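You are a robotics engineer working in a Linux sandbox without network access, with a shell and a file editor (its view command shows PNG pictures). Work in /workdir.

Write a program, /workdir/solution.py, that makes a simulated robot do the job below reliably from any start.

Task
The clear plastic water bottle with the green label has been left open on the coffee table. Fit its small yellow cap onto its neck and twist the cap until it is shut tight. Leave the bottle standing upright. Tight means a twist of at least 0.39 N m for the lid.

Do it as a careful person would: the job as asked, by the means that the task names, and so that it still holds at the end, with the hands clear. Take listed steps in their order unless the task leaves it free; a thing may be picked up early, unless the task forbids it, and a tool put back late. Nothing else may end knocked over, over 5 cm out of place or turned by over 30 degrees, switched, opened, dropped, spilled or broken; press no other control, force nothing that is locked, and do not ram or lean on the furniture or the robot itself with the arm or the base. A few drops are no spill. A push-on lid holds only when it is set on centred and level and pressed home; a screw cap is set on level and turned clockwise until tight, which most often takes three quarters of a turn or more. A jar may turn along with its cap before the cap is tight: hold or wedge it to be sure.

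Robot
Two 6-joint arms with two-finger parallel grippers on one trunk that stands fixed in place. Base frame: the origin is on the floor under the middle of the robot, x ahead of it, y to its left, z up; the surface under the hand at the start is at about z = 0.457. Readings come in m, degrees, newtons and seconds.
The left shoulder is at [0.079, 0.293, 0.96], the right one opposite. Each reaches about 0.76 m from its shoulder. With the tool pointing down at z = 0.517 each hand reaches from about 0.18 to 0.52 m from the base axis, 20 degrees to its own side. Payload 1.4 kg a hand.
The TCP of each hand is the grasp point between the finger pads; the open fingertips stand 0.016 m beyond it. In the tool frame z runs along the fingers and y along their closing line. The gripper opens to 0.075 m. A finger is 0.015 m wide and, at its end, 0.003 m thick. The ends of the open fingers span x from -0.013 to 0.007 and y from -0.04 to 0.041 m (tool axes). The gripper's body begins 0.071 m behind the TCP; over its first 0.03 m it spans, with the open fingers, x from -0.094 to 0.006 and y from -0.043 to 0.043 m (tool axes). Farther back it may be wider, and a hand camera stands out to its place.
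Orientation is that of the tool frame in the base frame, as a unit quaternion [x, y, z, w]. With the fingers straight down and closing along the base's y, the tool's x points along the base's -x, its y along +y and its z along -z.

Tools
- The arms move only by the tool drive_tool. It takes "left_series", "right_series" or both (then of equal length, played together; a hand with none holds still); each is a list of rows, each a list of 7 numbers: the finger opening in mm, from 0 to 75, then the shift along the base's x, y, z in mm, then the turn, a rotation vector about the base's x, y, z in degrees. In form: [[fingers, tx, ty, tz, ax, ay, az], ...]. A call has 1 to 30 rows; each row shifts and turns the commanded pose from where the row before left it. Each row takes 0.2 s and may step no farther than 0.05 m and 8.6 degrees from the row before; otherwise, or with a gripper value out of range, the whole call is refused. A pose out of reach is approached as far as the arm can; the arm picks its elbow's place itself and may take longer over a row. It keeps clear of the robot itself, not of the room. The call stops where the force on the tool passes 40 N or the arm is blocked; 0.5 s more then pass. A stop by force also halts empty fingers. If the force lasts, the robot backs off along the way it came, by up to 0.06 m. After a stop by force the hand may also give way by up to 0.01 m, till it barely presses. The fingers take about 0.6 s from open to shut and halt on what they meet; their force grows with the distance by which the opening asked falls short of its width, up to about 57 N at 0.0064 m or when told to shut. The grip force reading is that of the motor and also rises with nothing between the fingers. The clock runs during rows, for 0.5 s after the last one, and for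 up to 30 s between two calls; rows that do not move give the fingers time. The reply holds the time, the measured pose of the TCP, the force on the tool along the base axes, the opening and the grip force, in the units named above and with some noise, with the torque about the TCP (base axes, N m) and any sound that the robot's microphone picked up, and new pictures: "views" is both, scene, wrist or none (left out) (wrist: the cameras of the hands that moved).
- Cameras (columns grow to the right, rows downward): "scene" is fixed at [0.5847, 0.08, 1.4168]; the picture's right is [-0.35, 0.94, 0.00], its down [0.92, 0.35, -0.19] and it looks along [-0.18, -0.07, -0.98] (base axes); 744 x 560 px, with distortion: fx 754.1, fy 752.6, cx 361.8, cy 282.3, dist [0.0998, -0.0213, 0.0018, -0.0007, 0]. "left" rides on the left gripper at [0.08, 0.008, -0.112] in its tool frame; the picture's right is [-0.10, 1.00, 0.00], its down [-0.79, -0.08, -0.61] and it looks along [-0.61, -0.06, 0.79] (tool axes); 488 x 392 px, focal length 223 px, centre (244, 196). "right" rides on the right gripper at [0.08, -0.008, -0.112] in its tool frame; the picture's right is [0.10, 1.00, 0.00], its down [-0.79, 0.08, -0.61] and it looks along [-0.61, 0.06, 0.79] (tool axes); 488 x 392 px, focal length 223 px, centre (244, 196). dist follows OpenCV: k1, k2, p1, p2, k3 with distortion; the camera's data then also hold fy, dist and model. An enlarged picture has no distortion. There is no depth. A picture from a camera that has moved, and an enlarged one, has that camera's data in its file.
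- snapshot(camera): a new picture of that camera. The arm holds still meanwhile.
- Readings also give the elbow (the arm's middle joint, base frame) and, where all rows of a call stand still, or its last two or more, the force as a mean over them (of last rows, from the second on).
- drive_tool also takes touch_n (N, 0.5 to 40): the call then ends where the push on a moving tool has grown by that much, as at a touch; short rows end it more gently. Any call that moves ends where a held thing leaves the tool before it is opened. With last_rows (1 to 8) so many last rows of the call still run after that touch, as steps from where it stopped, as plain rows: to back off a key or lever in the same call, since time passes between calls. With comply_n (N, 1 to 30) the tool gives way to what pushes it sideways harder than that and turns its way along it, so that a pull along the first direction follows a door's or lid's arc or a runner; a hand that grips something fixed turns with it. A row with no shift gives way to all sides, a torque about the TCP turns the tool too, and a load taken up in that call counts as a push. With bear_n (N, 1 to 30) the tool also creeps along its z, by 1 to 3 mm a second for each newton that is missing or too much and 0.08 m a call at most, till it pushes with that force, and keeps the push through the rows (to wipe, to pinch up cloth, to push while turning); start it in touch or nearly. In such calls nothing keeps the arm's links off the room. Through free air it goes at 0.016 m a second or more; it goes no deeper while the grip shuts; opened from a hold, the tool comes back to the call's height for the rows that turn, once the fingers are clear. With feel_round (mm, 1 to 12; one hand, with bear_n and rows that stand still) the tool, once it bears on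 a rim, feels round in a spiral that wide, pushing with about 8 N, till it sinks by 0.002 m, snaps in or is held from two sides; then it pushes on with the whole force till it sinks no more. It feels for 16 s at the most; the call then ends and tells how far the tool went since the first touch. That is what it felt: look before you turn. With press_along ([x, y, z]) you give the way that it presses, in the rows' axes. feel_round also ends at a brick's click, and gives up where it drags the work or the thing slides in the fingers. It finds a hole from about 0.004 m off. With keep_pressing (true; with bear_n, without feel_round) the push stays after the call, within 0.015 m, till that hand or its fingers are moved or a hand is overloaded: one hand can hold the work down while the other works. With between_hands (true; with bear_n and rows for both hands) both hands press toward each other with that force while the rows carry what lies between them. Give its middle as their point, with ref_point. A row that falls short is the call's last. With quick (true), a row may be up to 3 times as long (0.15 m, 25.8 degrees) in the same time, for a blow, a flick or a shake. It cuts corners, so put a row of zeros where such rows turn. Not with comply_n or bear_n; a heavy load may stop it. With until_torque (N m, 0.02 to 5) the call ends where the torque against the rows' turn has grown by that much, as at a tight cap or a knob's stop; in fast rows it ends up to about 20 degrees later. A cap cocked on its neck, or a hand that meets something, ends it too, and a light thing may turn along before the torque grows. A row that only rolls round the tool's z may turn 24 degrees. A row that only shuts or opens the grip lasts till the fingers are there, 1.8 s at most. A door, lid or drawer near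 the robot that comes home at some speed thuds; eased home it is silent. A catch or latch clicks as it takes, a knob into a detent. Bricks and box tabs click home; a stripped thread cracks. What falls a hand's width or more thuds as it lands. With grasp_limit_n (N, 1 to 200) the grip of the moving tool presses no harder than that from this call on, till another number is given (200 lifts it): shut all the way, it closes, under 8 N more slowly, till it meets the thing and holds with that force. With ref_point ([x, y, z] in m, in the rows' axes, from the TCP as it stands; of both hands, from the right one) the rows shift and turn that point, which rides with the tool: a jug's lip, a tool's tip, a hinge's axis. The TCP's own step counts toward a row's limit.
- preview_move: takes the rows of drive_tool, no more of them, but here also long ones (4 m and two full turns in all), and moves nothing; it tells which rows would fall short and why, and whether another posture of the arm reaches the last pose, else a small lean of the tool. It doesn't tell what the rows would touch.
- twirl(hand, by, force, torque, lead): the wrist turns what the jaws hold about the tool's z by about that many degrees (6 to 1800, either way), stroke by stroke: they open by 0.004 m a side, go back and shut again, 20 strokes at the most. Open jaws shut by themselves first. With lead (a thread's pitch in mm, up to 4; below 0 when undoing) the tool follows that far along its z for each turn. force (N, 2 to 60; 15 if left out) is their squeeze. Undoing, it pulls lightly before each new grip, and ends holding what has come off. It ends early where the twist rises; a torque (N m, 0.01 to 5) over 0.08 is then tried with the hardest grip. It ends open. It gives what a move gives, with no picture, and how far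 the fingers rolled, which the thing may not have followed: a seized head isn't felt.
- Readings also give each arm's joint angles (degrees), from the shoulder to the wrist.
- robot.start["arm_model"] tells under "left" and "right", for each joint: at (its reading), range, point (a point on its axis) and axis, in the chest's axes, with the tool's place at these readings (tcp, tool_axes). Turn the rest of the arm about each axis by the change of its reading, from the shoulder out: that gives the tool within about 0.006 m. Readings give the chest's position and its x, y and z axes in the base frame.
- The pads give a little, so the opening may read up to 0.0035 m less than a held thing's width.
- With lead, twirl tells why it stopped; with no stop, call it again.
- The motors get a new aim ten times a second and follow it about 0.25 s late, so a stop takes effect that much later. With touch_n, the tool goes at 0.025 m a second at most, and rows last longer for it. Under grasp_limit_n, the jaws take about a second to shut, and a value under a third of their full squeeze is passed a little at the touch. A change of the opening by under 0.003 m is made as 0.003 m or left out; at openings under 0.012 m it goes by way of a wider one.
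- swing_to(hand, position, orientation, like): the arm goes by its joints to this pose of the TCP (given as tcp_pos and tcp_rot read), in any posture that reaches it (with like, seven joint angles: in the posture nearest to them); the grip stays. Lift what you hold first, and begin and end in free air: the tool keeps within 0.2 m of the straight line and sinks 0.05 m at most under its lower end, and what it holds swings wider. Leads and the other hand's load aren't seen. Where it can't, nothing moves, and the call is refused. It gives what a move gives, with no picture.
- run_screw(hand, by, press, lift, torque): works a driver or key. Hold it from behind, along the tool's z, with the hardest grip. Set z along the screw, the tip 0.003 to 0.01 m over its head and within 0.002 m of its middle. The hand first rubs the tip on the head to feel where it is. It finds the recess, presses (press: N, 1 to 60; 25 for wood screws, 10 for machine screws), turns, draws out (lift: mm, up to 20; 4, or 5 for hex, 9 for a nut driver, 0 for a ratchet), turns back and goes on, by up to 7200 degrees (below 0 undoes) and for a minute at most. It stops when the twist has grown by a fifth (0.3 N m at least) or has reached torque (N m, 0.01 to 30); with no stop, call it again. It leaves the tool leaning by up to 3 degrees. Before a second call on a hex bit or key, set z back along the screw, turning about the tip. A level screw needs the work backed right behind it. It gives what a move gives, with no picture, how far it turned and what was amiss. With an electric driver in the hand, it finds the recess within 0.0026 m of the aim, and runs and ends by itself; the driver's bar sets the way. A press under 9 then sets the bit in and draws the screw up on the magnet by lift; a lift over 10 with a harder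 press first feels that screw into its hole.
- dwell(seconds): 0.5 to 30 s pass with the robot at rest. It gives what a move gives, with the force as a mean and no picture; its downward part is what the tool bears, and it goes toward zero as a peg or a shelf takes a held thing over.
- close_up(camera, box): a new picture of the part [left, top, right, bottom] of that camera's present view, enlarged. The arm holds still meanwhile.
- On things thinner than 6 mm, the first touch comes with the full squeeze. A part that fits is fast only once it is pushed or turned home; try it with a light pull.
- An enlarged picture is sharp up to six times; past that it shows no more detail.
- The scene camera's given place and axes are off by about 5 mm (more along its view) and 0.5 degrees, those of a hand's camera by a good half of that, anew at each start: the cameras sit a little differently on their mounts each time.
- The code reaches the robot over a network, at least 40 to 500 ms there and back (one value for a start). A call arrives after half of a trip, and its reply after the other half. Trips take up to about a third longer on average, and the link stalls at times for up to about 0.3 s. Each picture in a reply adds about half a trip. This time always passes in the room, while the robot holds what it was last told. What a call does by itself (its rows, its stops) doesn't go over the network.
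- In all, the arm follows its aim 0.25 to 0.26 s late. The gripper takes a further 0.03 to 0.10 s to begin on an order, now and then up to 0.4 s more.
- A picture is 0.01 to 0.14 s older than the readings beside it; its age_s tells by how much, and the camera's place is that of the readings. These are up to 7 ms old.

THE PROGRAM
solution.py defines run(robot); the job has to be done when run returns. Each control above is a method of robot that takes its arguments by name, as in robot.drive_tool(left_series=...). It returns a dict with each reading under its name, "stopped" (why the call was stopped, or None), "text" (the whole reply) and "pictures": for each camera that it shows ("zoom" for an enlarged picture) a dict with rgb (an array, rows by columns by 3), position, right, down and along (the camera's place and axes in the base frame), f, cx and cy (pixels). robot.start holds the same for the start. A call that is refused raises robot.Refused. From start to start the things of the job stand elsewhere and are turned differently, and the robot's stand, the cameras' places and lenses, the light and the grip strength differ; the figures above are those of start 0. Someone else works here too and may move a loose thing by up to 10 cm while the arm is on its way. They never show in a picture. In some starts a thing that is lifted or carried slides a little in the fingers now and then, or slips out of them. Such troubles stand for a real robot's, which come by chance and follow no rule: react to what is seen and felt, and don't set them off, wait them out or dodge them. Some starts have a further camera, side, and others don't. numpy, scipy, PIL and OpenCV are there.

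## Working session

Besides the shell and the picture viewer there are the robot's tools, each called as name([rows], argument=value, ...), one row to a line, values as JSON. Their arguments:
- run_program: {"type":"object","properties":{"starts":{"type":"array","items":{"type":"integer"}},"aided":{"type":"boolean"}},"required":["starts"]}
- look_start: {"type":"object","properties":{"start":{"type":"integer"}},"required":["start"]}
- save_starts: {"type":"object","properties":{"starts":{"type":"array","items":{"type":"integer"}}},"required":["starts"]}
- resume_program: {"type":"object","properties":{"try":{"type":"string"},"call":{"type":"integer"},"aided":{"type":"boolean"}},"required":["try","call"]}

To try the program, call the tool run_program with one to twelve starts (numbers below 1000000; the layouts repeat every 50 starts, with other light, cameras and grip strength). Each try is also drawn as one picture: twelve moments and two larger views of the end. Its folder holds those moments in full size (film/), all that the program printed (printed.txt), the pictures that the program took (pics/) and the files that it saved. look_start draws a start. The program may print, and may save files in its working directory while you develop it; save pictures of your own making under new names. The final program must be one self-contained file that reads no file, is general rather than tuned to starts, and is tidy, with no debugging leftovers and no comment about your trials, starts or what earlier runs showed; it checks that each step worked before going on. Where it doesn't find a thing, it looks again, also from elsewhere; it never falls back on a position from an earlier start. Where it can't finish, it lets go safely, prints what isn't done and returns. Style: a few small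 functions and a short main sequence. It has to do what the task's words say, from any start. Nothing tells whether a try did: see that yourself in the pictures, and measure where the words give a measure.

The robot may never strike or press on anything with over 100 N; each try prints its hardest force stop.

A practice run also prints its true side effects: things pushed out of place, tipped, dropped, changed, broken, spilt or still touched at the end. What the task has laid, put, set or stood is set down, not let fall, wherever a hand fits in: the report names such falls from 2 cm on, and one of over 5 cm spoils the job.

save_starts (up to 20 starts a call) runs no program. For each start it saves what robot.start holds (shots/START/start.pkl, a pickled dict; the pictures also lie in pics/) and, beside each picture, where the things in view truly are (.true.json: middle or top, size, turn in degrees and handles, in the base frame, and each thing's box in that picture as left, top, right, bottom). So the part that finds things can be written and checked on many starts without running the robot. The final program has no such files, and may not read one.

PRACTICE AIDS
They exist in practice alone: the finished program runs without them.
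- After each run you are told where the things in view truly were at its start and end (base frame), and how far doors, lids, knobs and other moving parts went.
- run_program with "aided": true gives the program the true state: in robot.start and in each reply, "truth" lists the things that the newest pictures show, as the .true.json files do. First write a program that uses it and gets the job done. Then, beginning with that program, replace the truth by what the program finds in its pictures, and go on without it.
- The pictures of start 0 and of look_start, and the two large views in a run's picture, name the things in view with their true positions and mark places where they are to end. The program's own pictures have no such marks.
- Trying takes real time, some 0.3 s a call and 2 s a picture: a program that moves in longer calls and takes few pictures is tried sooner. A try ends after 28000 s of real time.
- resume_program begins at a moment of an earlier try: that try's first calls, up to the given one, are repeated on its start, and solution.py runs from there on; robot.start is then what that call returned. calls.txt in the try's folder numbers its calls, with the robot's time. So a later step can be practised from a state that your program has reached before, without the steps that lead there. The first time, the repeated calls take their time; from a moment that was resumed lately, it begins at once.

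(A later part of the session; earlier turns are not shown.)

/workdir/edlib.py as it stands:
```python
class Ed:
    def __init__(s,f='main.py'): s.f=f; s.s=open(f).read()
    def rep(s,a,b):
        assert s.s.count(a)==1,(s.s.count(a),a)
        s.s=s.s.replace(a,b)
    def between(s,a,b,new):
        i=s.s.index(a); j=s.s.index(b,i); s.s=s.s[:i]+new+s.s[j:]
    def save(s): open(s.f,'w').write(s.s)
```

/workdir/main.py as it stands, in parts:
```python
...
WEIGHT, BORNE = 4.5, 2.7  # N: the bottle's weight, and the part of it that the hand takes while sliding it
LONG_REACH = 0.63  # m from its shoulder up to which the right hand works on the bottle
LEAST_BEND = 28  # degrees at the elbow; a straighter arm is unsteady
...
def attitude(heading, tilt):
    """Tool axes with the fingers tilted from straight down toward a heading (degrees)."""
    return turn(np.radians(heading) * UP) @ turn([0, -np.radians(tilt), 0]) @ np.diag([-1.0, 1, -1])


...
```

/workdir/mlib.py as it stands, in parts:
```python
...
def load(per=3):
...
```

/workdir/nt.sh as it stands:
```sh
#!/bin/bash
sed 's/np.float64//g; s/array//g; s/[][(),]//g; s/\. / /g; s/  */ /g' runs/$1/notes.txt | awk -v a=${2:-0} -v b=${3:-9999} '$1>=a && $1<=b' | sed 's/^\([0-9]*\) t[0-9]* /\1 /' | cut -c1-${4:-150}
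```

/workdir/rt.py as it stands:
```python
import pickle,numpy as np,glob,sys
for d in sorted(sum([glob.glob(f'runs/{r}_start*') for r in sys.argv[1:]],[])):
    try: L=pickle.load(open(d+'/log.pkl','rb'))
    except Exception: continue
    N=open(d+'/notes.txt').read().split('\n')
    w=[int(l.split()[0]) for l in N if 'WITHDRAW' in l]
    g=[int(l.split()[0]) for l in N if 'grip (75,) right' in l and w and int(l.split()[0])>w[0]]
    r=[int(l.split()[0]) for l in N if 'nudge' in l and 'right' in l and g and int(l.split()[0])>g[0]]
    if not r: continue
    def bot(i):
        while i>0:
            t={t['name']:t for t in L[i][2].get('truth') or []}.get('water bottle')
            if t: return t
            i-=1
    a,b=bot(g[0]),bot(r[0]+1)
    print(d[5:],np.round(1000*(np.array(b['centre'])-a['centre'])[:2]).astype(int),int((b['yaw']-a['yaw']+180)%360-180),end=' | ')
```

```bash
cd /workdir && python3 sm.py 057; ./nt.sh 057_start82 50 135 200 | grep 'grip (*0.*right\|grip 0.*right\|appr\|carry\|wring\|MAKE\|PUT\|WITHD\|END\|choose'
```

```text
82: [t224 322 119 667 t0 t0 turned 267] SU4 PI11 SE21 hT CH43 HO44 MA54 c(29.5 20 32.3 140) CARRY TI65 WF13:.12/.10 WT12:.60/.65 WT3:.66/.72 PU116 CARRY WI121 WI131
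54 grip 0 200 right 290.5 127.9 563 lag 0.4 1.9 2.9 F 0.4 -1.9 2.1 w 0.0622 52.8
54 MAKE_ROOM | lid 303 119 670 y-93 t1 bot 301 118 564 y-144 t1
59 choose left 29.5 20 32.3 140 
60 appr 2.7 293.3 127.7 563.4 miss -2.8 0.2 -0.4 lag -4.7 -6.1 -10.1 tilt 78.1 | lid 303 120 670 y-93 t1 bot 301 119 564 y-144 t1
61 appr 2.7 423.1 86 562.4 miss 0.9 -0 0.6 lag -12.2 -3.9 -14.1 tilt 77.9 | lid 431 80 671 y-112 t2 bot 427 79 564 y-162 t2
62 appr 0 421.8 86 562 miss 1.3 0 1 lag -2.7 1.9 2 tilt 78.0 | lid 429 79 670 y-111 t1 bot 427 79 564 y-162 t1
62 carry 424 86 457 | lid 429 79 670 y-111 t1 bot 427 79 564 y-162 t1
64 grip 0 200 right 421.2 85.7 561.4 lag -3.2 1.6 1.4 F 0.5 1.8 -0.1 w 0.0621 53.1
65 choose left 0.0 10 48.6 160 
85 wring False idle 0.11 0.04 0.11 0.02 0.11 0.09 0.14 0.14 0.06 0.11 0.12 0.15 0.12 0.10 w0.0303 | lid 426 78 668 y101 t0 bot 426 78 564 y-162 t0
104 wring True idle 0.11 0.05 0.05 0.07 0.09 0.07 0.13 0.07 0.11 0.16 0.53 0.60 0.65 w0.0302 | lid 429 80 667 y-14 t1 bot 428 79 564 y-163 t1
114 wring True idle 0.11 0.43 0.66 0.72 w0.0304 | lid 431 78 667 y-20 t1 bot 430 78 564 y-164 t1
116 PUT_BOTTLE_BACK | lid 431 78 667 y-19 t1 bot 430 78 564 y-164 t1
119 appr 2.7 427 85.4 562.3 miss -5.7 0.3 -0.9 lag -5.5 -5.7 -12.2 tilt 78.0 | lid 432 78 667 y-19 t0 bot 431 78 564 y-163 t0
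120 appr 2.7 311 126.9 563.9 miss -11.1 -2.6 -2.5 lag 0.7 -9.6 -16.4 tilt 78.1 | lid 319 116 667 y-2 t1 bot 320 117 564 y-146 t1
121 appr 0 312.7 127.4 561.9 miss -1.7 -0.5 -0.4 lag -0.5 2.1 5.4 tilt 78.3 | lid 322 119 667 y-1 t0 bot 322 119 563 y-145 t0
121 carry 299.9 124.3 563 | lid 322 119 667 y-1 t0 bot 322 119 563 y-145 t0
121 WITHDRAW | lid 322 119 667 y-1 t0 bot 322 119 563 y-145 t0
128 choose right 0.0 58.477
131 WITHDRAW | lid 322 119 667 y-1 t0 bot 322 119 563 y-145 t0
133 END | lid 322 119 667 y-1 t0 bot 322 119 563 y-145 t0
```

```bash
cd /workdir && python3 - <<'E'
from edlib import Ed
e=Ed()
e.rep('''attitude(heading, 45), 48)
        top = top + shift''','''attitude(heading, 45), 48)
        if self.far_stand is None:
            self.far_stand = top
        top = top + shift''')
e.rep('''        self.far_stand = neck if self.far_stand is None else self.far_stand
''','')
e.save()
E
grep -h -c "" /dev/null; for f in runs/*/notes.txt; do grep -H "no longer where" $f | head -2 | cut -c1-120; done | tail -30
python3 - <<'E'
import glob,re,numpy as np
for f in sorted(glob.glob('/workdir/runs/*/notes.txt')):
    prev=None
    for l in open(f):
        m=re.search(r'lid \[ *(-?\d+) +(-?\d+) +(\d+)\].*bot \[ *(-?\d+) +(-?\d+) +(\d+)\]',l)
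        if not m: continue
        v=np.array(m.groups(),int)
        if prev is not None and 'appr' not in l and 'carry' not in l and 'WITHDRAW' not in pl and 'PUT' not in pl:
            if np.hypot(*(v-prev)[3:5])>25: print(f[14:-10],'BOT',prev[3:],v[3:],l[:40].strip())
            if v[2]<466 and prev[2]<466 and np.hypot(*(v-prev)[:2])>25: print(f[14:-10],'LID',prev[:3],v[:3],l[:40].strip())
        prev,pl=v,l
E
```

```text
0
runs/011_start22/notes.txt:26 t25 PRINT close_bottle: the cap on the bottle is no longer where it was
runs/011_start22/notes.txt:49 t47 PRINT close_bottle: the cap on the bottle is no longer where it was
runs/017_start7/notes.txt:52 t48 PRINT close_bottle: the bottle is no longer where it was
runs/017_start7/notes.txt:73 t69 PRINT close_bottle: the bottle is no longer where it was
runs/018_start6/notes.txt:334 t221 PRINT close_bottle: the bottle is no longer where it was
runs/018_start6/notes.txt:385 t257 PRINT close_bottle: the bottle is no longer where it was
runs/020_start20/notes.txt:413 t435 PRINT close_bottle: the bottle is no longer where it was
runs/020_start3/notes.txt:184 t120 PRINT close_bottle: the cap is no longer where it was
runs/020_start6/notes.txt:393 t316 PRINT close_bottle: the bottle is no longer where it was
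runs/025_start6/notes.txt:114 t101 PRINT close_bottle: the bottle is no longer where it was
runs/033_start100/notes.txt:99 t127 PRINT close_bottle: the bottle is no longer where it was
runs/033_start120/notes.txt:81 t127 PRINT close_bottle: the bottle is no longer where it was
runs/037_start69/notes.txt:65 t94 PRINT close_bottle: the bottle is no longer where it was
runs/037_start69/notes.txt:90 t135 PRINT close_bottle: the bottle is no longer where it was
runs/038_start69/notes.txt:97 t108 PRINT close_bottle: the bottle is no longer where it was
runs/041_start164/notes.txt:77 t82 PRINT close_bottle: the bottle is no longer where it was
runs/041_start164/notes.txt:134 t155 PRINT close_bottle: the bottle is no longer where it was
015_start22 BOT [369 100 563] [350  76 563] 84 t102    measure bottle FAIL [353.3 10
035_start103 LID [587 -49 463] [560 -62 463] 39 t47    measure cap ok [558.6 -69.  46
039_start69 LID [481 -85 463] [467 -61 463] 34 t56    measure cap ok [460.2 -67.4 46
041_start303 LID [587 -49 463] [563 -62 463] 36 t47    measure cap ok [564.  -58.3 45
043_start203 LID [587 -49 463] [564 -60 463] 37 t51    measure cap ok [561.5 -52.7 45
050_start453 LID [587 -49 463] [563 -61 463] 34 t54    measure cap ok [546.8 -53.1 45
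050_start503 LID [587 -49 463] [563 -63 463] 35 t47    measure cap ok [573.5 -63.7 46
```

```bash
cd /workdir && sed 's/^LONG_REACH = 0.63/LONG_REACH = 0.58/' main.py | cat - dev.py > solution.py && grep -n "^LONG_REACH" solution.py main.py && python3 -c "import solution"
```

```text
solution.py:28:LONG_REACH = 0.58  # m from its shoulder up to which the right hand works on the bottle
main.py:28:LONG_REACH = 0.63  # m from its shoulder up to which the right hand works on the bottle
```

run_program(starts=[553,84,505,88], aided=true)

```text
start 553: the program ran to its end; ended at 258 s after 177 calls; force stops 0; side effects: none; picture: runs/058_start553/film.png
truly, at the start (base frame, m): water bottle middle [0.593, 0.05, 0.563], turned -73.0 degrees; cologne pump middle [0.452, 0.298, 0.621], slid to -0.0 (shut 0.0, open 0.014); lemon cologne bottle middle [0.46, 0.29, 0.526], turned -135.0 degrees; television remote channel three key middle [0.659, 0.167, 0.477], slid to -0.0 (shut 0.0, open 0.003); backgammon checker middle [0.199, 0.309, 0.469], turned -135.0 degrees; turkish delight middle [0.611, 0.399, 0.478], turned -103.0 degrees; television remote channel one key middle [0.676, 0.184, 0.477], slid to -0.0 (shut 0.0, open 0.003); turkish delight middle [0.59, 0.42, 0.478], turned -119.0 degrees; turkish delight middle [0.569, 0.441, 0.478], turned -135.0 degrees; television remote channel four key middle [0.676, 0.15, 0.477], slid to -0.0 (shut 0.0, open 0.003)
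truly, at the end (base frame, m): water bottle middle [0.584, 0.051, 0.563], turned -72.0 degrees; cologne pump middle [0.452, 0.298, 0.621], slid to -0.0 (shut 0.0, open 0.014); lemon cologne bottle middle [0.46, 0.29, 0.526], turned -135.0 degrees; backgammon checker middle [0.224, 0.334, 0.469], turned -135.0 degrees; backgammon checker middle [0.199, 0.309, 0.469], turned -135.0 degrees; lid middle [0.584, 0.051, 0.667], turned -16.0 degrees; die middle [0.272, 0.484, 0.471], turned -80.0 degrees; die middle [0.269, 0.523, 0.471], turned -115.0 degrees; backgammon case middle [0.266, 0.512, 0.471], turned -45.0 degrees
truly, parts that move: cologne pump slides from 0 (shut) to 14 (open) mm: -0 at the start, -0 to -0 on the way, -0 at the end; television remote channel three key slides from 0 (shut) to 3 (open) mm: -0 at the start, -0 to -0 on the way, -0 at the end; television remote channel one key slides from 0 (shut) to 3 (open) mm: -0 at the start, -0 to -0 on the way, -0 at the end; television remote channel four key slides from 0 (shut) to 3 (open) mm: -0 at the start, -0 to -0 on the way, -0 at the end; air conditioner remote power key slides from 0 (shut) to 3 (open) mm: -0 at the start, -0 to -0 on the way, -0 at the end; air conditioner remote warmer key slides from 0 (shut) to 3 (open) mm: -0 at the start, -0 to -0 on the way, -0 at the end; air conditioner remote cooler key slides from 0 (shut) to 3 (open) mm: -0 at the start, -0 to -0 on the way, -0 at the end; air conditioner remote mode key slides from 0 (shut) to 3 (open) mm: -0 at the start, -0 to -0 on the way, -0 at the end

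start 84: the program ran to its end; ended at 230 s after 158 calls; force stops 0; side effects: none; picture: runs/058_start84/film.png
truly, at the start (base frame, m): water bottle middle [0.578, 0.05, 0.563], turned 127.0 degrees; cologne pump middle [0.416, 0.333, 0.621], slid to -0.0 (shut 0.0, open 0.014); lemon cologne bottle middle [0.424, 0.325, 0.526], turned -135.0 degrees; lid middle [0.552, -0.014, 0.463], turned -135.0 degrees
truly, at the end (base frame, m): water bottle middle [0.567, 0.051, 0.563], turned 125.0 degrees; cologne pump middle [0.416, 0.333, 0.621], slid to -0.0 (shut 0.0, open 0.014); lemon cologne bottle middle [0.424, 0.325, 0.526], turned -135.0 degrees; lid middle [0.567, 0.051, 0.667], turned -37.0 degrees; backgammon checker middle [0.188, 0.369, 0.469], turned -135.0 degrees; backgammon checker middle [0.163, 0.344, 0.469], turned -135.0 degrees
truly, parts that move: cologne pump slides from 0 (shut) to 14 (open) mm: -0 at the start, -0 to -0 on the way, -0 at the end; television remote channel four key slides from 0 (shut) to 3 (open) mm: -0 at the start, -0 to -0 on the way, -0 at the end; television remote channel three key slides from 0 (shut) to 3 (open) mm: -0 at the start, -0 to -0 on the way, -0 at the end; television remote channel two key slides from 0 (shut) to 3 (open) mm: -0 at the start, -0 to -0 on the way, -0 at the end; air conditioner remote power key slides from 0 (shut) to 3 (open) mm: -0 at the start, -0 to -0 on the way, -0 at the end; television remote channel one key slides from 0 (shut) to 3 (open) mm: -0 at the start, -0 to -0 on the way, -0 at the end; television remote last channel key slides from 0 (shut) to 3 (open) mm: -0 at the start, -0 to -0 on the way, -0 at the end; television remote softer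 key slides from 0 (shut) to 3 (open) mm: -0 at the start, -0 to -0 on the way, -0 at the end

start 505: the program ran to its end; ended at 216 s after 157 calls; force stops 0; side effects: none; picture: runs/058_start505/film.png
truly, at the start (base frame, m): water bottle middle [0.576, 0.066, 0.563], turned 155.0 degrees; cologne pump middle [0.381, 0.298, 0.621], slid to -0.0 (shut 0.0, open 0.014); lemon cologne bottle middle [0.389, 0.29, 0.526], turned -135.0 degrees; television remote channel three key middle [0.588, 0.167, 0.477], slid to -0.0 (shut 0.0, open 0.003); lid middle [0.516, -0.049, 0.463], turned -135.0 degrees; television remote channel one key middle [0.605, 0.184, 0.477], slid to -0.0 (shut 0.0, open 0.003); turkish delight middle [0.54, 0.399, 0.478], turned -103.0 degrees; turkish delight middle [0.519, 0.42, 0.478], turned -119.0 degrees; television remote channel four key middle [0.605, 0.15, 0.477], slid to -0.0 (shut 0.0, open 0.003); television remote softer key middle [0.626, 0.205, 0.477], slid to -0.0 (shut 0.0, open 0.003); turkish delight middle [0.498, 0.441, 0.478], turned -135.0 degrees; television remote channel two key middle [0.622, 0.167, 0.477], slid to -0.0 (shut 0.0, open 0.003); television remote last channel key middle [0.643, 0.188, 0.477], slid to -0.0 (shut 0.0, open 0.003); turkish delight middle [0.563, 0.421, 0.478], turned -96.0 degrees; television remote louder key middle [0.649, 0.228, 0.477], slid to -0.0 (shut 0.0, open 0.003); turkish delight middle [0.541, 0.443, 0.478], turned -111.0 degrees
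truly, at the end (base frame, m): water bottle middle [0.566, 0.066, 0.563], turned 148.0 degrees; cologne pump middle [0.381, 0.298, 0.621], slid to -0.0 (shut 0.0, open 0.014); lemon cologne bottle middle [0.389, 0.29, 0.526], turned -135.0 degrees; lid middle [0.566, 0.066, 0.667], turned -28.0 degrees; turkish delight middle [0.498, 0.441, 0.478], turned -135.0 degrees; backgammon checker middle [0.153, 0.334, 0.469], turned -135.0 degrees; turkish delight middle [0.519, 0.42, 0.478], turned -119.0 degrees; turkish delight middle [0.54, 0.399, 0.478], turned -103.0 degrees; backgammon checker middle [0.128, 0.309, 0.469], turned -135.0 degrees; turkish delight middle [0.52, 0.464, 0.478], turned -127.0 degrees; turkish delight middle [0.541, 0.443, 0.478], turned -111.0 degrees; meze plate middle [0.53, 0.431, 0.47], turned -135.0 degrees; backgammon checker middle [0.373, 0.554, 0.469], turned -135.0 degrees; turkish delight middle [0.563, 0.421, 0.478], turned -96.0 degrees
truly, parts that move: cologne pump slides from 0 (shut) to 14 (open) mm: -0 at the start, -0 to -0 on the way, -0 at the end; television remote channel three key slides from 0 (shut) to 3 (open) mm: -0 at the start, -0 to -0 on the way, -0 at the end; television remote channel one key slides from 0 (shut) to 3 (open) mm: -0 at the start, -0 to -0 on the way, -0 at the end; television remote channel four key slides from 0 (shut) to 3 (open) mm: -0 at the start, -0 to -0 on the way, -0 at the end; television remote softer key slides from 0 (shut) to 3 (open) mm: -0 at the start, -0 to -0 on the way, -0 at the end; television remote channel two key slides from 0 (shut) to 3 (open) mm: -0 at the start, -0 to -0 on the way, -0 at the end; television remote last channel key slides from 0 (shut) to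 3 (open) mm: -0 at the start, -0 to -0 on the way, -0 at the end; television remote louder key slides from 0 (shut) to 3 (open) mm: -0 at the start, -0 to -0 on the way, -0 at the end

start 88: the program ran to its end; ended at 329 s after 213 calls; force stops 0; side effects: none; picture: runs/058_start88/film.png
truly, at the start (base frame, m): water bottle middle [0.391, 0.25, 0.563], turned -33.0 degrees; cologne pump middle [0.345, 0.333, 0.621], slid to -0.0 (shut 0.0, open 0.014); lemon cologne bottle middle [0.354, 0.325, 0.526], turned -135.0 degrees; turkish delight middle [0.484, 0.455, 0.478], turned -119.0 degrees; turkish delight middle [0.505, 0.434, 0.478], turned -103.0 degrees; turkish delight middle [0.462, 0.477, 0.478], turned -135.0 degrees; turkish delight middle [0.506, 0.478, 0.478], turned -111.0 degrees; turkish delight middle [0.528, 0.457, 0.478], turned -96.0 degrees; turkish delight middle [0.485, 0.499, 0.478], turned -127.0 degrees; meze plate middle [0.495, 0.467, 0.47], turned -135.0 degrees; television remote channel three key middle [0.553, 0.202, 0.477], slid to -0.0 (shut 0.0, open 0.003); lid middle [0.481, -0.014, 0.463], turned -135.0 degrees; television remote channel one key middle [0.57, 0.219, 0.477], slid to -0.0 (shut 0.0, open 0.003); television remote softer key middle [0.591, 0.24, 0.477], slid to -0.0 (shut 0.0, open 0.003); television remote channel four key middle [0.57, 0.185, 0.477], slid to -0.0 (shut 0.0, open 0.003)
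truly, at the end (base frame, m): water bottle middle [0.391, 0.238, 0.563], turned -35.0 degrees; lid middle [0.391, 0.238, 0.667], turned -28.0 degrees; cologne pump middle [0.345, 0.333, 0.621], slid to -0.0 (shut 0.0, open 0.014); lemon cologne bottle middle [0.354, 0.325, 0.526], turned -135.0 degrees; turkish delight middle [0.462, 0.477, 0.478], turned -135.0 degrees; turkish delight middle [0.484, 0.455, 0.478], turned -119.0 degrees; turkish delight middle [0.505, 0.434, 0.478], turned -103.0 degrees; turkish delight middle [0.485, 0.499, 0.478], turned -127.0 degrees; meze plate middle [0.495, 0.467, 0.47], turned -135.0 degrees; turkish delight middle [0.528, 0.457, 0.478], turned -96.0 degrees
truly, parts that move: cologne pump slides from 0 (shut) to 14 (open) mm: -0 at the start, -0 to -0 on the way, -0 at the end; television remote channel three key slides from 0 (shut) to 3 (open) mm: -0 at the start, -0 to -0 on the way, -0 at the end; television remote channel one key slides from 0 (shut) to 3 (open) mm: -0 at the start, -0 to -0 on the way, -0 at the end; television remote softer key slides from 0 (shut) to 3 (open) mm: -0 at the start, -0 to -0 on the way, -0 at the end; television remote channel four key slides from 0 (shut) to 3 (open) mm: -0 at the start, -0 to -0 on the way, -0 at the end; television remote channel two key slides from 0 (shut) to 3 (open) mm: -0 at the start, -0 to -0 on the way, -0 at the end; television remote last channel key slides from 0 (shut) to 3 (open) mm: -0 at the start, -0 to -0 on the way, -0 at the end; television remote louder key slides from 0 (shut) to 3 (open) mm: -0 at the start, -0 to -0 on the way, -0 at the end
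close_bottle: stopped in row 6 (left hand): the held thing left the tool; the commanded pose is now the measured one
close_bottle: stopped in row 6 (left hand): the held thing left the tool; the commanded pose is now the measured one
```

```bash
cd /workdir && python3 sm.py 058; python3 rt.py 058; echo; for r in 553 88; do echo == $r; ./nt.sh 058_start$r 0 230 170 | awk '/CARRY_BOTTLE/{p=1} /PICK_CAP|SURVEY/{p=0} p' | grep -v 'fingers\|grain\|choose\|nudge\|settle'; done
```

```text
84: [t230 567 51 667 t0 t0 turned 263] SU4 CA11 CARRY PI26 SE38 hT CH60 HO61 MA73 TI74 WF13:.04/.16 WT11:.52/.65 WT3:.63/.77 WI128 CA136 CARRY WI156
88: [t328 391 238 667 t0 t0 turned 264] SU3 CA10 STOP21:stopped in row 6 (left hand): the held thing left the tool;  !21 stopped in row 6 (left hand): the held thing left ! WI21 SU24 CA38 STOP48:stopped in row 6 (left hand): the held thing left the tool;  !48 stopped in row 6 (left hand): the held thing left ! WI48 SU51 CA64 c(2.5 34.8) CARRY PI81 SE95 hT CH117 HO118 MA128 TI129 WF13:.02/.06 WT14:.58/.65 WT2:.54/.75 WI183 CA191 CARRY WI211
505: [t216 566 66 667 t0 t0 turned 262] SU4 CA11 CARRY PI26 SE38 hT CH60 HO61 MA73 TI74 WF13:.12/.10 WT13:.52/.62 WT2:.50/.63 WI128 CA136 CARRY WI155
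553: [t258 584 51 667 t0 t0 turned 261] SU4 CA11 CARRY PI26 c(16 26 48) DRAW -4.3 -0. 10. SE57 hT CH85 HO86 MA95 TI96 WF13:.09/.12 WT11:.53/.60 WT2:.49/.66 WI148 CA156 CARRY WI175
058_start505 [0 0] 0 | 058_start553 [0 0] 0 | 058_start84 [0 0] -1 | 058_start88 [0 0] -1 | 
== 553
11 CARRY_BOTTLE | lid 587 -49 463 y-135 t0 bot 593 50 563 y-73 t0
16 measure bottle ok 597.8 52.9 654.8 d 0.9 -0.4 -2.2 lean -0 -0 q0.90 l0.89 | lid 587 -49 463 y-135 t0 bot 593 50 563 y-73 t0
20 grip 0 48 left 597.9 53 654.7 lag -0.4 1.3 4.2 F -3.9 2.1 3.1 w 0.0254 52.8
21 appr 4.5 600.4 53.6 659.4 miss -2.5 -0.7 5.3 lag -26.9 13.9 -46.1 tilt 45.2 | lid 587 -49 463 y-135 t0 bot 593 50 564 y-73 t0
22 appr 4.5 465.8 76.5 660.6 miss -4.5 1.5 4.1 lag -20.3 14.4 -32.4 tilt 45.3 | lid 587 -49 463 y-135 t0 bot 461 74 565 y-73 t0
23 appr 4.5 469 74 658 miss -7.8 3.9 -3.3 lag -16.3 11.4 -17 tilt 46.4 | lid 587 -49 463 y-135 t0 bot 466 71 564 y-73 t0
24 appr 0 474 72.1 656.3 miss -5 1.9 -1.6 lag 0.8 -1.7 7.2 tilt 46.9 | lid 587 -49 463 y-135 t0 bot 469 69 564 y-72 t2
24 carry 461.3 77.9 456.2 | lid 587 -49 463 y-135 t0 bot 469 69 564 y-72 t2
25 grip 55 left 475.2 71.9 656.9 lag 1.9 -1.9 7.9 F -2.6 0.7 4.8 w 0.0554 0.0
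156 CARRY_BOTTLE | lid 465 71 667 y-17 t0 bot 465 71 563 y-73 t0
160 measure bottle ok 469 71.9 665.5 d 5.1 -2.8 -3.5 lean -0 -0 q0.78 l1.00 | lid 465 71 667 y-17 t0 bot 465 71 563 y-73 t0
162 measure bottle ok 469.5 71.3 666.5 d 0.5 -0.6 1 lean -0 -0 q0.80 l1.00 | lid 465 71 667 y-17 t0 bot 465 71 563 y-73 t0
164 grip 0 48 left 474 70.6 666.5 lag 0.6 0.6 4.3 F -1.4 0.9 3.4 w 0.0304 53.1
165 appr 4.5 477.1 70.9 674.1 miss -3.1 -0.3 2.4 lag -21.6 14.3 -31.3 tilt 46.2 | lid 466 72 671 y-17 t0 bot 467 71 568 y-73 t0
166 appr 4.5 597.2 51.9 679.1 miss -5.8 2.4 -2.6 lag -20.2 10.8 -26.5 tilt 47.2 | lid 585 51 678 y-17 t1 bot 586 50 575 y-73 t1
167 appr 4.5 595.5 51.6 669.8 miss -4.2 2.7 -3.3 lag -21 12.2 -25.6 tilt 46.5 | lid 584 52 669 y-17 t1 bot 584 52 566 y-73 t1
168 appr 0 594.8 51.1 664.9 miss 0.7 0.4 1.7 lag -3 1.6 4.4 tilt 46.1 | lid 584 51 667 y-17 t0 bot 584 51 564 y-73 t0
168 carry 591.3 54.3 655.5 | lid 584 51 667 y-17 t0 bot 584 51 564 y-73 t0
169 grip 55 left 598.1 51.6 665.9 lag 0.1 2.2 5.6 F -3.2 1.6 3.6 w 0.0554 0.2
175 measure bottle ok 589.7 52.6 665.7 d 5.9 -3.3 -3.3 lean -0 -0 q0.89 l1.00 | lid 584 51 667 y-16 t0 bot 584 51 563 y-72 t0
175 WITHDRAW | lid 584 51 667 y-16 t0 bot 584 51 563 y-72 t0
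177 END | lid 584 51 667 y-16 t0 bot 584 51 563 y-72 t0
== 88
10 CARRY_BOTTLE | lid 481 -14 463 y-135 t0 bot 391 250 563 y-33 t0
15 measure bottle ok 387.9 242.3 651.1 d 5.7 -1.4 -5.9 lean -0 -0 q0.80 l0.93 | lid 481 -14 463 y-135 t0 bot 391 250 563 y-33 t0
20 grip 0 48 left 387.9 242.2 652.8 lag 1.6 0.5 2.2 F 0.5 0.1 2.7 w 0.0259 44.2
21 STOP stopped in row 6 left hand: the held thing left the tool; the commanded pose is now the measured one
21 PRINT close_bottle: stopped in row 6 left hand: the held thing left the tool; the commanded pose is now the measured one
21 WITHDRAW | lid 481 -14 463 y-135 t0 bot 378 250 563 y-33 t0
22 grip 55 left 406.4 239.6 678.4 lag 0 -0.2 0.1 F -0.3 -1.1 0.1 w 0.0551 0.0
38 CARRY_BOTTLE | lid 481 -14 463 y-135 t0 bot 378 250 563 y-33 t0
43 measure bottle ok 375.2 244 651.3 d 5.8 -3.9 -5.7 lean -0 -0 q0.86 l0.92 | lid 481 -14 463 y-135 t0 bot 378 250 563 y-33 t0
47 grip 0 48 left 376.8 243.7 653.2 lag 1.7 1.2 2 F -0.5 -0.9 2.1 w 0.0259 43.8
48 STOP stopped in row 6 left hand: the held thing left the tool; the commanded pose is now the measured one
48 PRINT close_bottle: stopped in row 6 left hand: the held thing left the tool; the commanded pose is now the measured one
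48 WITHDRAW | lid 481 -14 463 y-135 t0 bot 369 251 563 y-34 t0
49 grip 55 left 389.9 241.4 674.6 lag 0.4 -0.1 0.2 F 1.0 -0.7 1.1 w 0.0548 0.0
64 CARRY_BOTTLE | lid 481 -14 463 y-135 t0 bot 369 251 563 y-34 t0
71 measure bottle ok 365.5 245.5 652.4 d 4 1.7 -4.6 lean -0 -0 q0.82 l0.84 | lid 481 -14 463 y-135 t0 bot 369 251 563 y-34 t0
75 grip 0 48 left 366.9 246.9 655.3 lag 0.9 -0.1 1.4 F -0.6 -1.3 2.2 w 0.0259 46.3
76 appr 4.5 366.7 245.9 665.6 miss 0.1 1 -0.4 lag -14.9 0.8 -13 tilt 45.4 | lid 481 -14 463 y-135 t0 bot 369 251 574 y-34 t0
77 appr 4.5 433.6 97.5 665.8 miss 0.2 1.4 -0.6 lag -13 3.6 -11.5 tilt 44.8 | lid 481 -14 463 y-135 t0 bot 435 103 574 y-34 t0
78 appr 4.5 435.4 95.7 656.5 miss -1.6 3.2 -1.2 lag -13 2.5 -11.3 tilt 45.0 | lid 481 -14 463 y-135 t0 bot 437 101 565 y-34 t0
79 appr 0 434.8 96.5 655 miss 0.5 -0.8 0.3 lag 1.4 -0.1 3.2 tilt 44.8 | lid 481 -14 463 y-135 t0 bot 436 102 564 y-34 t0
79 carry 433.8 98.9 457.9 | lid 481 -14 463 y-135 t0 bot 436 102 564 y-34 t0
80 grip 55 left 435.4 96.1 655.2 lag 1.9 -0.5 3.4 F -1.0 0.6 1.6 w 0.0548 0.1
191 CARRY_BOTTLE | lid 436 103 667 y-28 t0 bot 436 103 563 y-35 t0
195 measure bottle ok 435.6 94.8 661.7 d 7.8 -2.8 -7.3 lean -0 -0 q0.81 l0.97 | lid 436 103 667 y-28 t0 bot 436 103 563 y-35 t0
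198 measure bottle ok 435.7 94.6 664.5 d 0.1 -0.3 2.8 lean -0 -0 q0.92 l1.00 | lid 436 103 667 y-28 t0 bot 436 103 563 y-35 t0
200 grip 0 48 left 437.1 93.4 666.6 lag 1.7 -0.6 3.5 F -1.2 1.2 3.0 w 0.0303 44.1
201 appr 4.5 435.4 94.6 673.7 miss 1.8 -1.2 2.9 lag -21.3 11.1 -25 tilt 45.0 | lid 433 103 673 y-28 t1 bot 432 104 570 y-35 t1
202 appr 4.5 391.1 230.8 676.6 miss 0.3 0.4 0 lag -20.6 2.5 -18.3 tilt 45.3 | lid 390 237 677 y-28 t0 bot 389 237 573 y-35 t0
203 appr 4.5 391.4 230.6 667.2 miss 0.1 0.6 -0.6 lag -18.6 2.3 -11.8 tilt 45.6 | lid 391 238 667 y-28 t0 bot 391 238 564 y-35 t0
204 appr 0 390.9 230.9 666.5 miss 0.5 -0.3 0.1 lag 1.3 -0.3 2.6 tilt 45.8 | lid 391 237 667 y-28 t0 bot 391 238 564 y-35 t0
204 carry 391.4 231.2 655.4 | lid 391 237 667 y-28 t0 bot 391 238 564 y-35 t0
205 grip 55 left 390.1 231.1 665 lag 0.5 -0.1 1.1 F -0.5 -0.3 3.1 w 0.0544 0.1
211 measure bottle ok 389.7 232.3 661.6 d 8.2 -0.8 -7.4 lean 0 -0 q0.78 l0.95 | lid 391 238 667 y-28 t0 bot 391 238 563 y-35 t0
211 WITHDRAW | lid 391 238 667 y-28 t0 bot 391 238 563 y-35 t0
213 END | lid 391 238 667 y-28 t0 bot 391 238 563 y-35 t0
```

```bash
cd /workdir && ./nt.sh 058_start88 10 23 200;  ./nt.sh 058_start88 64 77 200; python3 - <<'E'
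import pickle,numpy as np
L=pickle.load(open('runs/058_start88/log.pkl','rb'))
np.set_printoptions(suppress=True,precision=1,linewidth=200)
for i in (20,21,47,48,75,76):
    n,kw,o=L[i]
    print(i,n,len(kw.get('left_series',[])),np.array(kw['left_series']).sum(0)[1:], o['time'],o['left_width'],o['left_grip_force'],o['left_tcp_pos'],o['left_joint angles'])
    tr={t['name']:t for t in o.get('truth') or []}.get('water bottle'); print('   ',tr and (tr['centre'],tr['tilt']))
print(L[21][2]['text'][:1500])
E
cat pl.py
```

```text
10 measure cap ok 480.9 -15.3 448.3 d 6.4 -4.3 -15.2 lean 0 -0 q0.67 l0.94 | lid 481 -14 463 y-135 t0 bot 391 250 563 y-33 t0
10 CARRY_BOTTLE | lid 481 -14 463 y-135 t0 bot 391 250 563 y-33 t0
12 choose left 0.0 -9.529
14 fingers 0.3 -0.2 0.1 q0.85
14 grain 0.5 -0.3 2.9 0.9 -0 0.7 sd 0.3 0.7 0.5
15 measure bottle ok 387.9 242.3 651.1 d 5.7 -1.4 -5.9 lean -0 -0 q0.80 l0.93 | lid 481 -14 463 y-135 t0 bot 391 250 563 y-33 t0
17 settle left 387.7 243.3 676.8 miss 4 -2 5 0 -1 0 sag -0.1 0.3 0 -0.4 -0.1 -0.2
19 settle left 385.8 242.4 652.6 miss 1 0 2 sag -0.1 0 -0.1 0.1 -0.2 -0.2
20 grip 0 48 left 387.9 242.2 652.8 lag 1.6 0.5 2.2 F 0.5 0.1 2.7 w 0.0259 44.2
21 STOP stopped in row 6 left hand: the held thing left the tool; the commanded pose is now the measured one
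21 PRINT close_bottle: stopped in row 6 left hand: the held thing left the tool; the commanded pose is now the measured one
21 WITHDRAW | lid 481 -14 463 y-135 t0 bot 378 250 563 y-33 t0
22 grip 55 left 406.4 239.6 678.4 lag 0 -0.2 0.1 F -0.3 -1.1 0.1 w 0.0551 0.0
23 nudge 0 0 68.6 left 407.6 239.7 744.5 lag 1.4 -0.2 -1.7 F 0.4 -0.8 -3.6 w 0.0551 0.1
64 measure cap ok 479.8 -27.2 450.3 d 8.3 -8.7 -13.2 lean -0 -0 q0.87 l1.00 | lid 481 -14 463 y-135 t0 bot 369 251 563 y-34 t0
64 CARRY_BOTTLE | lid 481 -14 463 y-135 t0 bot 369 251 563 y-34 t0
68 choose left 2.5 34.815
70 fingers -0.4 0 0.1 q0.86
70 grain -0.6 -0.2 7.8 0.3 0.8 0.4 sd 0.6 1.4 1.4
71 measure bottle ok 365.5 245.5 652.4 d 4 1.7 -4.6 lean -0 -0 q0.82 l0.84 | lid 481 -14 463 y-135 t0 bot 369 251 563 y-34 t0
72 settle left 367.3 243.5 678.9 miss -2 2 -1 sag -0.2 -0.1 0.3 -0.8 -0.1 -0.4
74 settle left 365.7 246.1 655.2 miss -1 0 0 sag -0.2 -0.2 0.2 -0.4 -0.2 -0.3
75 grip 0 48 left 366.9 246.9 655.3 lag 0.9 -0.1 1.4 F -0.6 -1.3 2.2 w 0.0259 46.3
76 appr 4.5 366.7 245.9 665.6 miss 0.1 1 -0.4 lag -14.9 0.8 -13 tilt 45.4 | lid 481 -14 463 y-135 t0 bot 369 251 574 y-34 t0
77 appr 4.5 433.6 97.5 665.8 miss 0.2 1.4 -0.6 lag -13 3.6 -11.5 tilt 44.8 | lid 481 -14 463 y-135 t0 bot 435 103 574 y-34 t0
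20 drive_tool 2 [0. 0. 0. 0. 0. 0.] 35.8 0.0259 44.2 [0.3861, 0.2485, 0.6595] [7.3, 54.4, 0.0, 147.9, -65.6, 87.6, 3.3]
    ([0.391, 0.249, 0.564], 0)
21 drive_tool 6 [20.  -2.1 28.  -0.8 -5.  -0.4] 38.0 0.0 41.4 [0.4042, 0.2462, 0.684] [7.0, 50.3, 0.0, 148.8, -67.1, 86.8, 2.9]
    ([0.378, 0.25, 0.563], 0)
47 drive_tool 2 [0. 0. 0. 0. 0. 0.] 77.8 0.0259 43.8 [0.3746, 0.2518, 0.6599] [1.4, 54.2, 0.0, 148.9, -64.3, 72.7, -12.2]
    ([0.379, 0.251, 0.564], 0)
48 drive_tool 6 [19.5 -1.7 27.2 -0.8 -5.  -0.9] 79.7 0.0 22.5 [0.3869, 0.2498, 0.6804] [1.2, 50.2, 0.0, 150.1, -64.7, 71.7, -12.6]
    ([0.369, 0.251, 0.563], 0)
75 drive_tool 2 [0. 0. 0. 0. 0. 0.] 119.5 0.0259 46.3 [0.369, 0.2492, 0.661] [21.9, 50.1, 0.0, 143.3, -40.8, 125.5, 51.8]
    ([0.37, 0.251, 0.564], 0)
76 drive_tool 5 [15.7 -2.  24.8 -0.1 -4.1  0.5] 121.1 0.0259 45.5 [0.3689, 0.2482, 0.6715] [22.1, 47.1, 0.0, 144.4, -39.2, 125.5, 51.7]
    ([0.369, 0.251, 0.574], 0)
time: 38.0
left_tcp_pos: [0.4042, 0.2462, 0.684]
left_tcp_rot: [0.044, 0.912, -0.061, 0.402]
left_ft_force: [0.7, -1.1, 1.4]
left_moment: [0.01, 0.08, 0.03]
left_width: 0.0
left_grip_force: 41.4
left_joint angles: [7.0, 50.3, 0.0, 148.8, -67.1, 86.8, 2.9]
left_elbow: [0.2822, 0.2729, 1.1288]
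right_tcp_pos: [0.3414, -0.3223, 0.8611]
right_tcp_rot: [-0.368, 0.928, 0.021, 0.056]
right_ft_force: [0.5, 0.7, -0.6]
right_moment: [-0.05, -0.01, -0.04]
right_width: 0.0751
right_grip_force: 0.0
right_joint angles: [-1.1, 10.3, 0.0, 120.5, 44.2, 85.3, -44.2]
right_elbow: [0.1272, -0.3011, 1.22]
left joints allow a turn about the tool's z of: [120.0, -120.0]
chest position: [0.0001, 0.0001, 0.9602]
chest axes: [[1.0, 0.0, 0.0], [0.0, 1.0, 0.0], [0.0, 0.0, 1.0]]
head pan, tilt: [33.5, 68.8]
stopped in row 6 (left hand): the held thing left the tool; the commanded pose is now the measured one
import pickle,sys,cv2,numpy as np
run=sys.argv[1]; log=pickle.load(open(f'runs/{run}/log.pkl','rb')); cols=int(sys.argv[2]); w=int(sys.argv[3]); h=int(w*.8); ims=[]
for i in map(int,sys.argv[4:]):
    for k,p in (log[i][2].get('pictures') or {}).items():
        im=p['rgb'][...,::-1]; s=min(w/im.shape[1],h/im.shape[0]); im=cv2.resize(im,None,fx=s,fy=s,interpolation=cv2.INTER_AREA); c=np.zeros((h,w,3),np.uint8); c[:im.shape[0],:im.shape[1]]=im[:h,:w]
        cv2.putText(c,f'{i} {k}',(4,14),0,.5,(0,255,0),1); ims.append(c)
while len(ims)%cols: ims.append(np.zeros_like(ims[0]))
cv2.imwrite('m.png',np.vstack([np.hstack(ims[i:i+cols]) for i in range(0,len(ims),cols)]))
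```

```bash
cd /workdir && echo pick_cap > stop.txt
```

```text
(no output)
```

run_program(starts=[88,138,188,238], aided=true)

```text
start 88: the program ran to its end; ended at 50 s after 26 calls; force stops 0; side effects: none; picture: runs/059_start88/film.png
truly, at the start (base frame, m): water bottle middle [0.391, 0.25, 0.563], turned -33.0 degrees; cologne pump middle [0.345, 0.333, 0.621], slid to -0.0 (shut 0.0, open 0.014); lemon cologne bottle middle [0.354, 0.325, 0.526], turned -135.0 degrees; turkish delight middle [0.484, 0.455, 0.478], turned -119.0 degrees; turkish delight middle [0.505, 0.434, 0.478], turned -103.0 degrees; turkish delight middle [0.462, 0.477, 0.478], turned -135.0 degrees; turkish delight middle [0.506, 0.478, 0.478], turned -111.0 degrees; turkish delight middle [0.528, 0.457, 0.478], turned -96.0 degrees; turkish delight middle [0.485, 0.499, 0.478], turned -127.0 degrees; meze plate middle [0.495, 0.467, 0.47], turned -135.0 degrees; television remote channel three key middle [0.553, 0.202, 0.477], slid to -0.0 (shut 0.0, open 0.003); lid middle [0.481, -0.014, 0.463], turned -135.0 degrees; television remote channel one key middle [0.57, 0.219, 0.477], slid to -0.0 (shut 0.0, open 0.003); television remote softer key middle [0.591, 0.24, 0.477], slid to -0.0 (shut 0.0, open 0.003); television remote channel four key middle [0.57, 0.185, 0.477], slid to -0.0 (shut 0.0, open 0.003)
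truly, at the end (base frame, m): water bottle middle [0.437, 0.107, 0.563], turned -28.0 degrees; cologne pump middle [0.345, 0.333, 0.621], slid to -0.0 (shut 0.0, open 0.014); lid middle [0.481, -0.014, 0.463], turned -135.0 degrees; television remote channel three key middle [0.553, 0.202, 0.477], slid to -0.0 (shut 0.0, open 0.003); television remote channel four key middle [0.57, 0.185, 0.477], slid to -0.0 (shut 0.0, open 0.003); television remote channel one key middle [0.57, 0.219, 0.477], slid to -0.0 (shut 0.0, open 0.003); television remote channel two key middle [0.587, 0.202, 0.477], slid to -0.0 (shut 0.0, open 0.003); lemon cologne bottle middle [0.354, 0.325, 0.526], turned -135.0 degrees; television remote softer key middle [0.591, 0.24, 0.477], slid to -0.0 (shut 0.0, open 0.003); television remote last channel key middle [0.608, 0.223, 0.477], slid to -0.0 (shut 0.0, open 0.003); air conditioner remote power key middle [0.658, 0.12, 0.477], slid to -0.0 (shut 0.0, open 0.003); television remote middle [0.608, 0.24, 0.466], turned -45.0 degrees; television remote louder key middle [0.614, 0.263, 0.477], slid to -0.0 (shut 0.0, open 0.003); television remote next channel key middle [0.631, 0.246, 0.477], slid to -0.0 (shut 0.0, open 0.003); air conditioner remote warmer key middle [0.684, 0.164, 0.477], slid to -0.0 (shut 0.0, open 0.003); television remote mute key middle [0.637, 0.269, 0.477], slid to -0.0 (shut 0.0, open 0.003)
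truly, parts that move: cologne pump slides from 0 (shut) to 14 (open) mm: -0 at the start, -0 to -0 on the way, -0 at the end; television remote channel three key slides from 0 (shut) to 3 (open) mm: -0 at the start, -0 to -0 on the way, -0 at the end; television remote channel one key slides from 0 (shut) to 3 (open) mm: -0 at the start, -0 to -0 on the way, -0 at the end; television remote softer key slides from 0 (shut) to 3 (open) mm: -0 at the start, -0 to -0 on the way, -0 at the end; television remote channel four key slides from 0 (shut) to 3 (open) mm: -0 at the start, -0 to -0 on the way, -0 at the end; television remote channel two key slides from 0 (shut) to 3 (open) mm: -0 at the start, -0 to -0 on the way, -0 at the end; television remote last channel key slides from 0 (shut) to 3 (open) mm: -0 at the start, -0 to -0 on the way, -0 at the end; television remote louder key slides from 0 (shut) to 3 (open) mm: -0 at the start, -0 to -0 on the way, -0 at the end

start 138: the program ran to its end; ended at 51 s after 25 calls; force stops 0; side effects: none; picture: runs/059_start138/film.png
truly, at the start (base frame, m): water bottle middle [0.391, 0.25, 0.563], turned -33.0 degrees; cologne pump middle [0.345, 0.333, 0.621], slid to -0.0 (shut 0.0, open 0.014); lemon cologne bottle middle [0.354, 0.325, 0.526], turned -135.0 degrees; lid middle [0.481, -0.014, 0.463], turned -135.0 degrees
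truly, at the end (base frame, m): water bottle middle [0.424, 0.105, 0.563], turned -34.0 degrees; cologne pump middle [0.345, 0.333, 0.621], slid to -0.0 (shut 0.0, open 0.014); lid middle [0.481, -0.014, 0.463], turned -135.0 degrees; television remote channel three key middle [0.553, 0.202, 0.477], slid to -0.0 (shut 0.0, open 0.003); television remote channel four key middle [0.57, 0.185, 0.477], slid to -0.0 (shut 0.0, open 0.003); television remote channel one key middle [0.57, 0.219, 0.477], slid to -0.0 (shut 0.0, open 0.003); lemon cologne bottle middle [0.354, 0.325, 0.526], turned -135.0 degrees; television remote channel two key middle [0.587, 0.202, 0.477], slid to -0.0 (shut 0.0, open 0.003); television remote softer key middle [0.591, 0.24, 0.477], slid to -0.0 (shut 0.0, open 0.003); television remote last channel key middle [0.608, 0.223, 0.477], slid to -0.0 (shut 0.0, open 0.003); air conditioner remote power key middle [0.658, 0.12, 0.477], slid to -0.0 (shut 0.0, open 0.003); television remote middle [0.608, 0.24, 0.466], turned -45.0 degrees; television remote louder key middle [0.614, 0.263, 0.477], slid to -0.0 (shut 0.0, open 0.003); television remote next channel key middle [0.631, 0.246, 0.477], slid to -0.0 (shut 0.0, open 0.003); air conditioner remote warmer key middle [0.684, 0.164, 0.477], slid to -0.0 (shut 0.0, open 0.003); television remote mute key middle [0.637, 0.269, 0.477], slid to -0.0 (shut 0.0, open 0.003)
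truly, parts that move: cologne pump slides from 0 (shut) to 14 (open) mm: -0 at the start, -0 to -0 on the way, -0 at the end; television remote channel three key slides from 0 (shut) to 3 (open) mm: -0 at the start, -0 to -0 on the way, -0 at the end; television remote channel four key slides from 0 (shut) to 3 (open) mm: -0 at the start, -0 to -0 on the way, -0 at the end; television remote channel one key slides from 0 (shut) to 3 (open) mm: -0 at the start, -0 to -0 on the way, -0 at the end; television remote channel two key slides from 0 (shut) to 3 (open) mm: -0 at the start, -0 to -0 on the way, -0 at the end; television remote softer key slides from 0 (shut) to 3 (open) mm: -0 at the start, -0 to -0 on the way, -0 at the end; television remote last channel key slides from 0 (shut) to 3 (open) mm: -0 at the start, -0 to -0 on the way, -0 at the end; television remote louder key slides from 0 (shut) to 3 (open) mm: -0 at the start, -0 to -0 on the way, -0 at the end

start 188: the program ran to its end; ended at 56 s after 26 calls; force stops 0; side effects: water bottle was pushed out of place; picture: runs/059_start188/film.png
truly, at the start (base frame, m): water bottle middle [0.391, 0.25, 0.563], turned -33.0 degrees; cologne pump middle [0.345, 0.333, 0.621], slid to -0.0 (shut 0.0, open 0.014); lemon cologne bottle middle [0.354, 0.325, 0.526], turned -135.0 degrees; lid middle [0.481, -0.014, 0.463], turned -135.0 degrees; turkish delight middle [0.462, 0.477, 0.478], turned -135.0 degrees; turkish delight middle [0.484, 0.455, 0.478], turned -119.0 degrees; turkish delight middle [0.505, 0.434, 0.478], turned -103.0 degrees; turkish delight middle [0.485, 0.499, 0.478], turned -127.0 degrees; turkish delight middle [0.506, 0.478, 0.478], turned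 -111.0 degrees
truly, at the end (base frame, m): water bottle middle [0.434, 0.101, 0.563], turned -30.0 degrees; cologne pump middle [0.345, 0.333, 0.621], slid to -0.0 (shut 0.0, open 0.014); lid middle [0.481, -0.014, 0.463], turned -135.0 degrees; television remote channel three key middle [0.553, 0.202, 0.477], slid to -0.0 (shut 0.0, open 0.003); television remote channel four key middle [0.57, 0.185, 0.477], slid to -0.0 (shut 0.0, open 0.003); television remote channel one key middle [0.57, 0.219, 0.477], slid to -0.0 (shut 0.0, open 0.003); television remote channel two key middle [0.587, 0.202, 0.477], slid to -0.0 (shut 0.0, open 0.003); lemon cologne bottle middle [0.354, 0.325, 0.526], turned -135.0 degrees; television remote softer key middle [0.591, 0.24, 0.477], slid to -0.0 (shut 0.0, open 0.003); television remote last channel key middle [0.608, 0.223, 0.477], slid to -0.0 (shut 0.0, open 0.003); air conditioner remote power key middle [0.658, 0.12, 0.477], slid to -0.0 (shut 0.0, open 0.003); television remote middle [0.608, 0.24, 0.466], turned -45.0 degrees; television remote louder key middle [0.614, 0.263, 0.477], slid to -0.0 (shut 0.0, open 0.003); television remote next channel key middle [0.631, 0.246, 0.477], slid to -0.0 (shut 0.0, open 0.003); air conditioner remote warmer key middle [0.684, 0.164, 0.477], slid to -0.0 (shut 0.0, open 0.003); television remote mute key middle [0.637, 0.269, 0.477], slid to -0.0 (shut 0.0, open 0.003)
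truly, parts that move: cologne pump slides from 0 (shut) to 14 (open) mm: -0 at the start, -0 to -0 on the way, -0 at the end; television remote channel three key slides from 0 (shut) to 3 (open) mm: -0 at the start, -0 to -0 on the way, -0 at the end; television remote channel four key slides from 0 (shut) to 3 (open) mm: -0 at the start, -0 to -0 on the way, -0 at the end; television remote channel one key slides from 0 (shut) to 3 (open) mm: -0 at the start, -0 to -0 on the way, -0 at the end; television remote channel two key slides from 0 (shut) to 3 (open) mm: -0 at the start, -0 to -0 on the way, -0 at the end; television remote softer key slides from 0 (shut) to 3 (open) mm: -0 at the start, -0 to -0 on the way, -0 at the end; television remote last channel key slides from 0 (shut) to 3 (open) mm: -0 at the start, -0 to -0 on the way, -0 at the end; television remote louder key slides from 0 (shut) to 3 (open) mm: -0 at the start, -0 to -0 on the way, -0 at the end

start 238: the program ran to its end; ended at 48 s after 26 calls; force stops 0; side effects: water bottle was pushed out of place; picture: runs/059_start238/film.png
truly, at the start (base frame, m): water bottle middle [0.391, 0.25, 0.563], turned -33.0 degrees; cologne pump middle [0.345, 0.333, 0.621], slid to -0.0 (shut 0.0, open 0.014); lemon cologne bottle middle [0.354, 0.325, 0.526], turned -135.0 degrees; lid middle [0.481, -0.014, 0.463], turned -135.0 degrees; turkish delight middle [0.505, 0.434, 0.478], turned -103.0 degrees; turkish delight middle [0.484, 0.455, 0.478], turned -119.0 degrees
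truly, at the end (base frame, m): water bottle middle [0.436, 0.104, 0.563], turned -33.0 degrees; cologne pump middle [0.345, 0.333, 0.621], slid to -0.0 (shut 0.0, open 0.014); lid middle [0.481, -0.014, 0.463], turned -135.0 degrees; television remote channel three key middle [0.553, 0.202, 0.477], slid to -0.0 (shut 0.0, open 0.003); television remote channel four key middle [0.57, 0.185, 0.477], slid to -0.0 (shut 0.0, open 0.003); television remote channel one key middle [0.57, 0.219, 0.477], slid to -0.0 (shut 0.0, open 0.003); television remote channel two key middle [0.587, 0.202, 0.477], slid to -0.0 (shut 0.0, open 0.003); lemon cologne bottle middle [0.354, 0.325, 0.526], turned -135.0 degrees; television remote last channel key middle [0.608, 0.223, 0.477], slid to -0.0 (shut 0.0, open 0.003); air conditioner remote power key middle [0.658, 0.12, 0.477], slid to -0.0 (shut 0.0, open 0.003); television remote middle [0.608, 0.24, 0.466], turned -45.0 degrees; television remote louder key middle [0.614, 0.263, 0.477], slid to -0.0 (shut 0.0, open 0.003); television remote next channel key middle [0.631, 0.246, 0.477], slid to -0.0 (shut 0.0, open 0.003); air conditioner remote warmer key middle [0.684, 0.164, 0.477], slid to -0.0 (shut 0.0, open 0.003); television remote mute key middle [0.637, 0.269, 0.477], slid to -0.0 (shut 0.0, open 0.003); air conditioner remote cooler key middle [0.701, 0.147, 0.477], slid to -0.0 (shut 0.0, open 0.003)
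truly, parts that move: cologne pump slides from 0 (shut) to 14 (open) mm: -0 at the start, -0 to -0 on the way, -0 at the end; television remote channel three key slides from 0 (shut) to 3 (open) mm: -0 at the start, -0 to -0 on the way, -0 at the end; television remote channel four key slides from 0 (shut) to 3 (open) mm: -0 at the start, -0 to -0 on the way, -0 at the end; television remote channel one key slides from 0 (shut) to 3 (open) mm: -0 at the start, -0 to -0 on the way, -0 at the end; television remote channel two key slides from 0 (shut) to 3 (open) mm: -0 at the start, -0 to -0 on the way, -0 at the end; television remote softer key slides from 0 (shut) to 3 (open) mm: -0 at the start, -0 to -0 on the way, -0 at the end; television remote last channel key slides from 0 (shut) to 3 (open) mm: -0 at the start, -0 to -0 on the way, -0 at the end; television remote louder key slides from 0 (shut) to 3 (open) mm: -0 at the start, -0 to -0 on the way, -0 at the end
```

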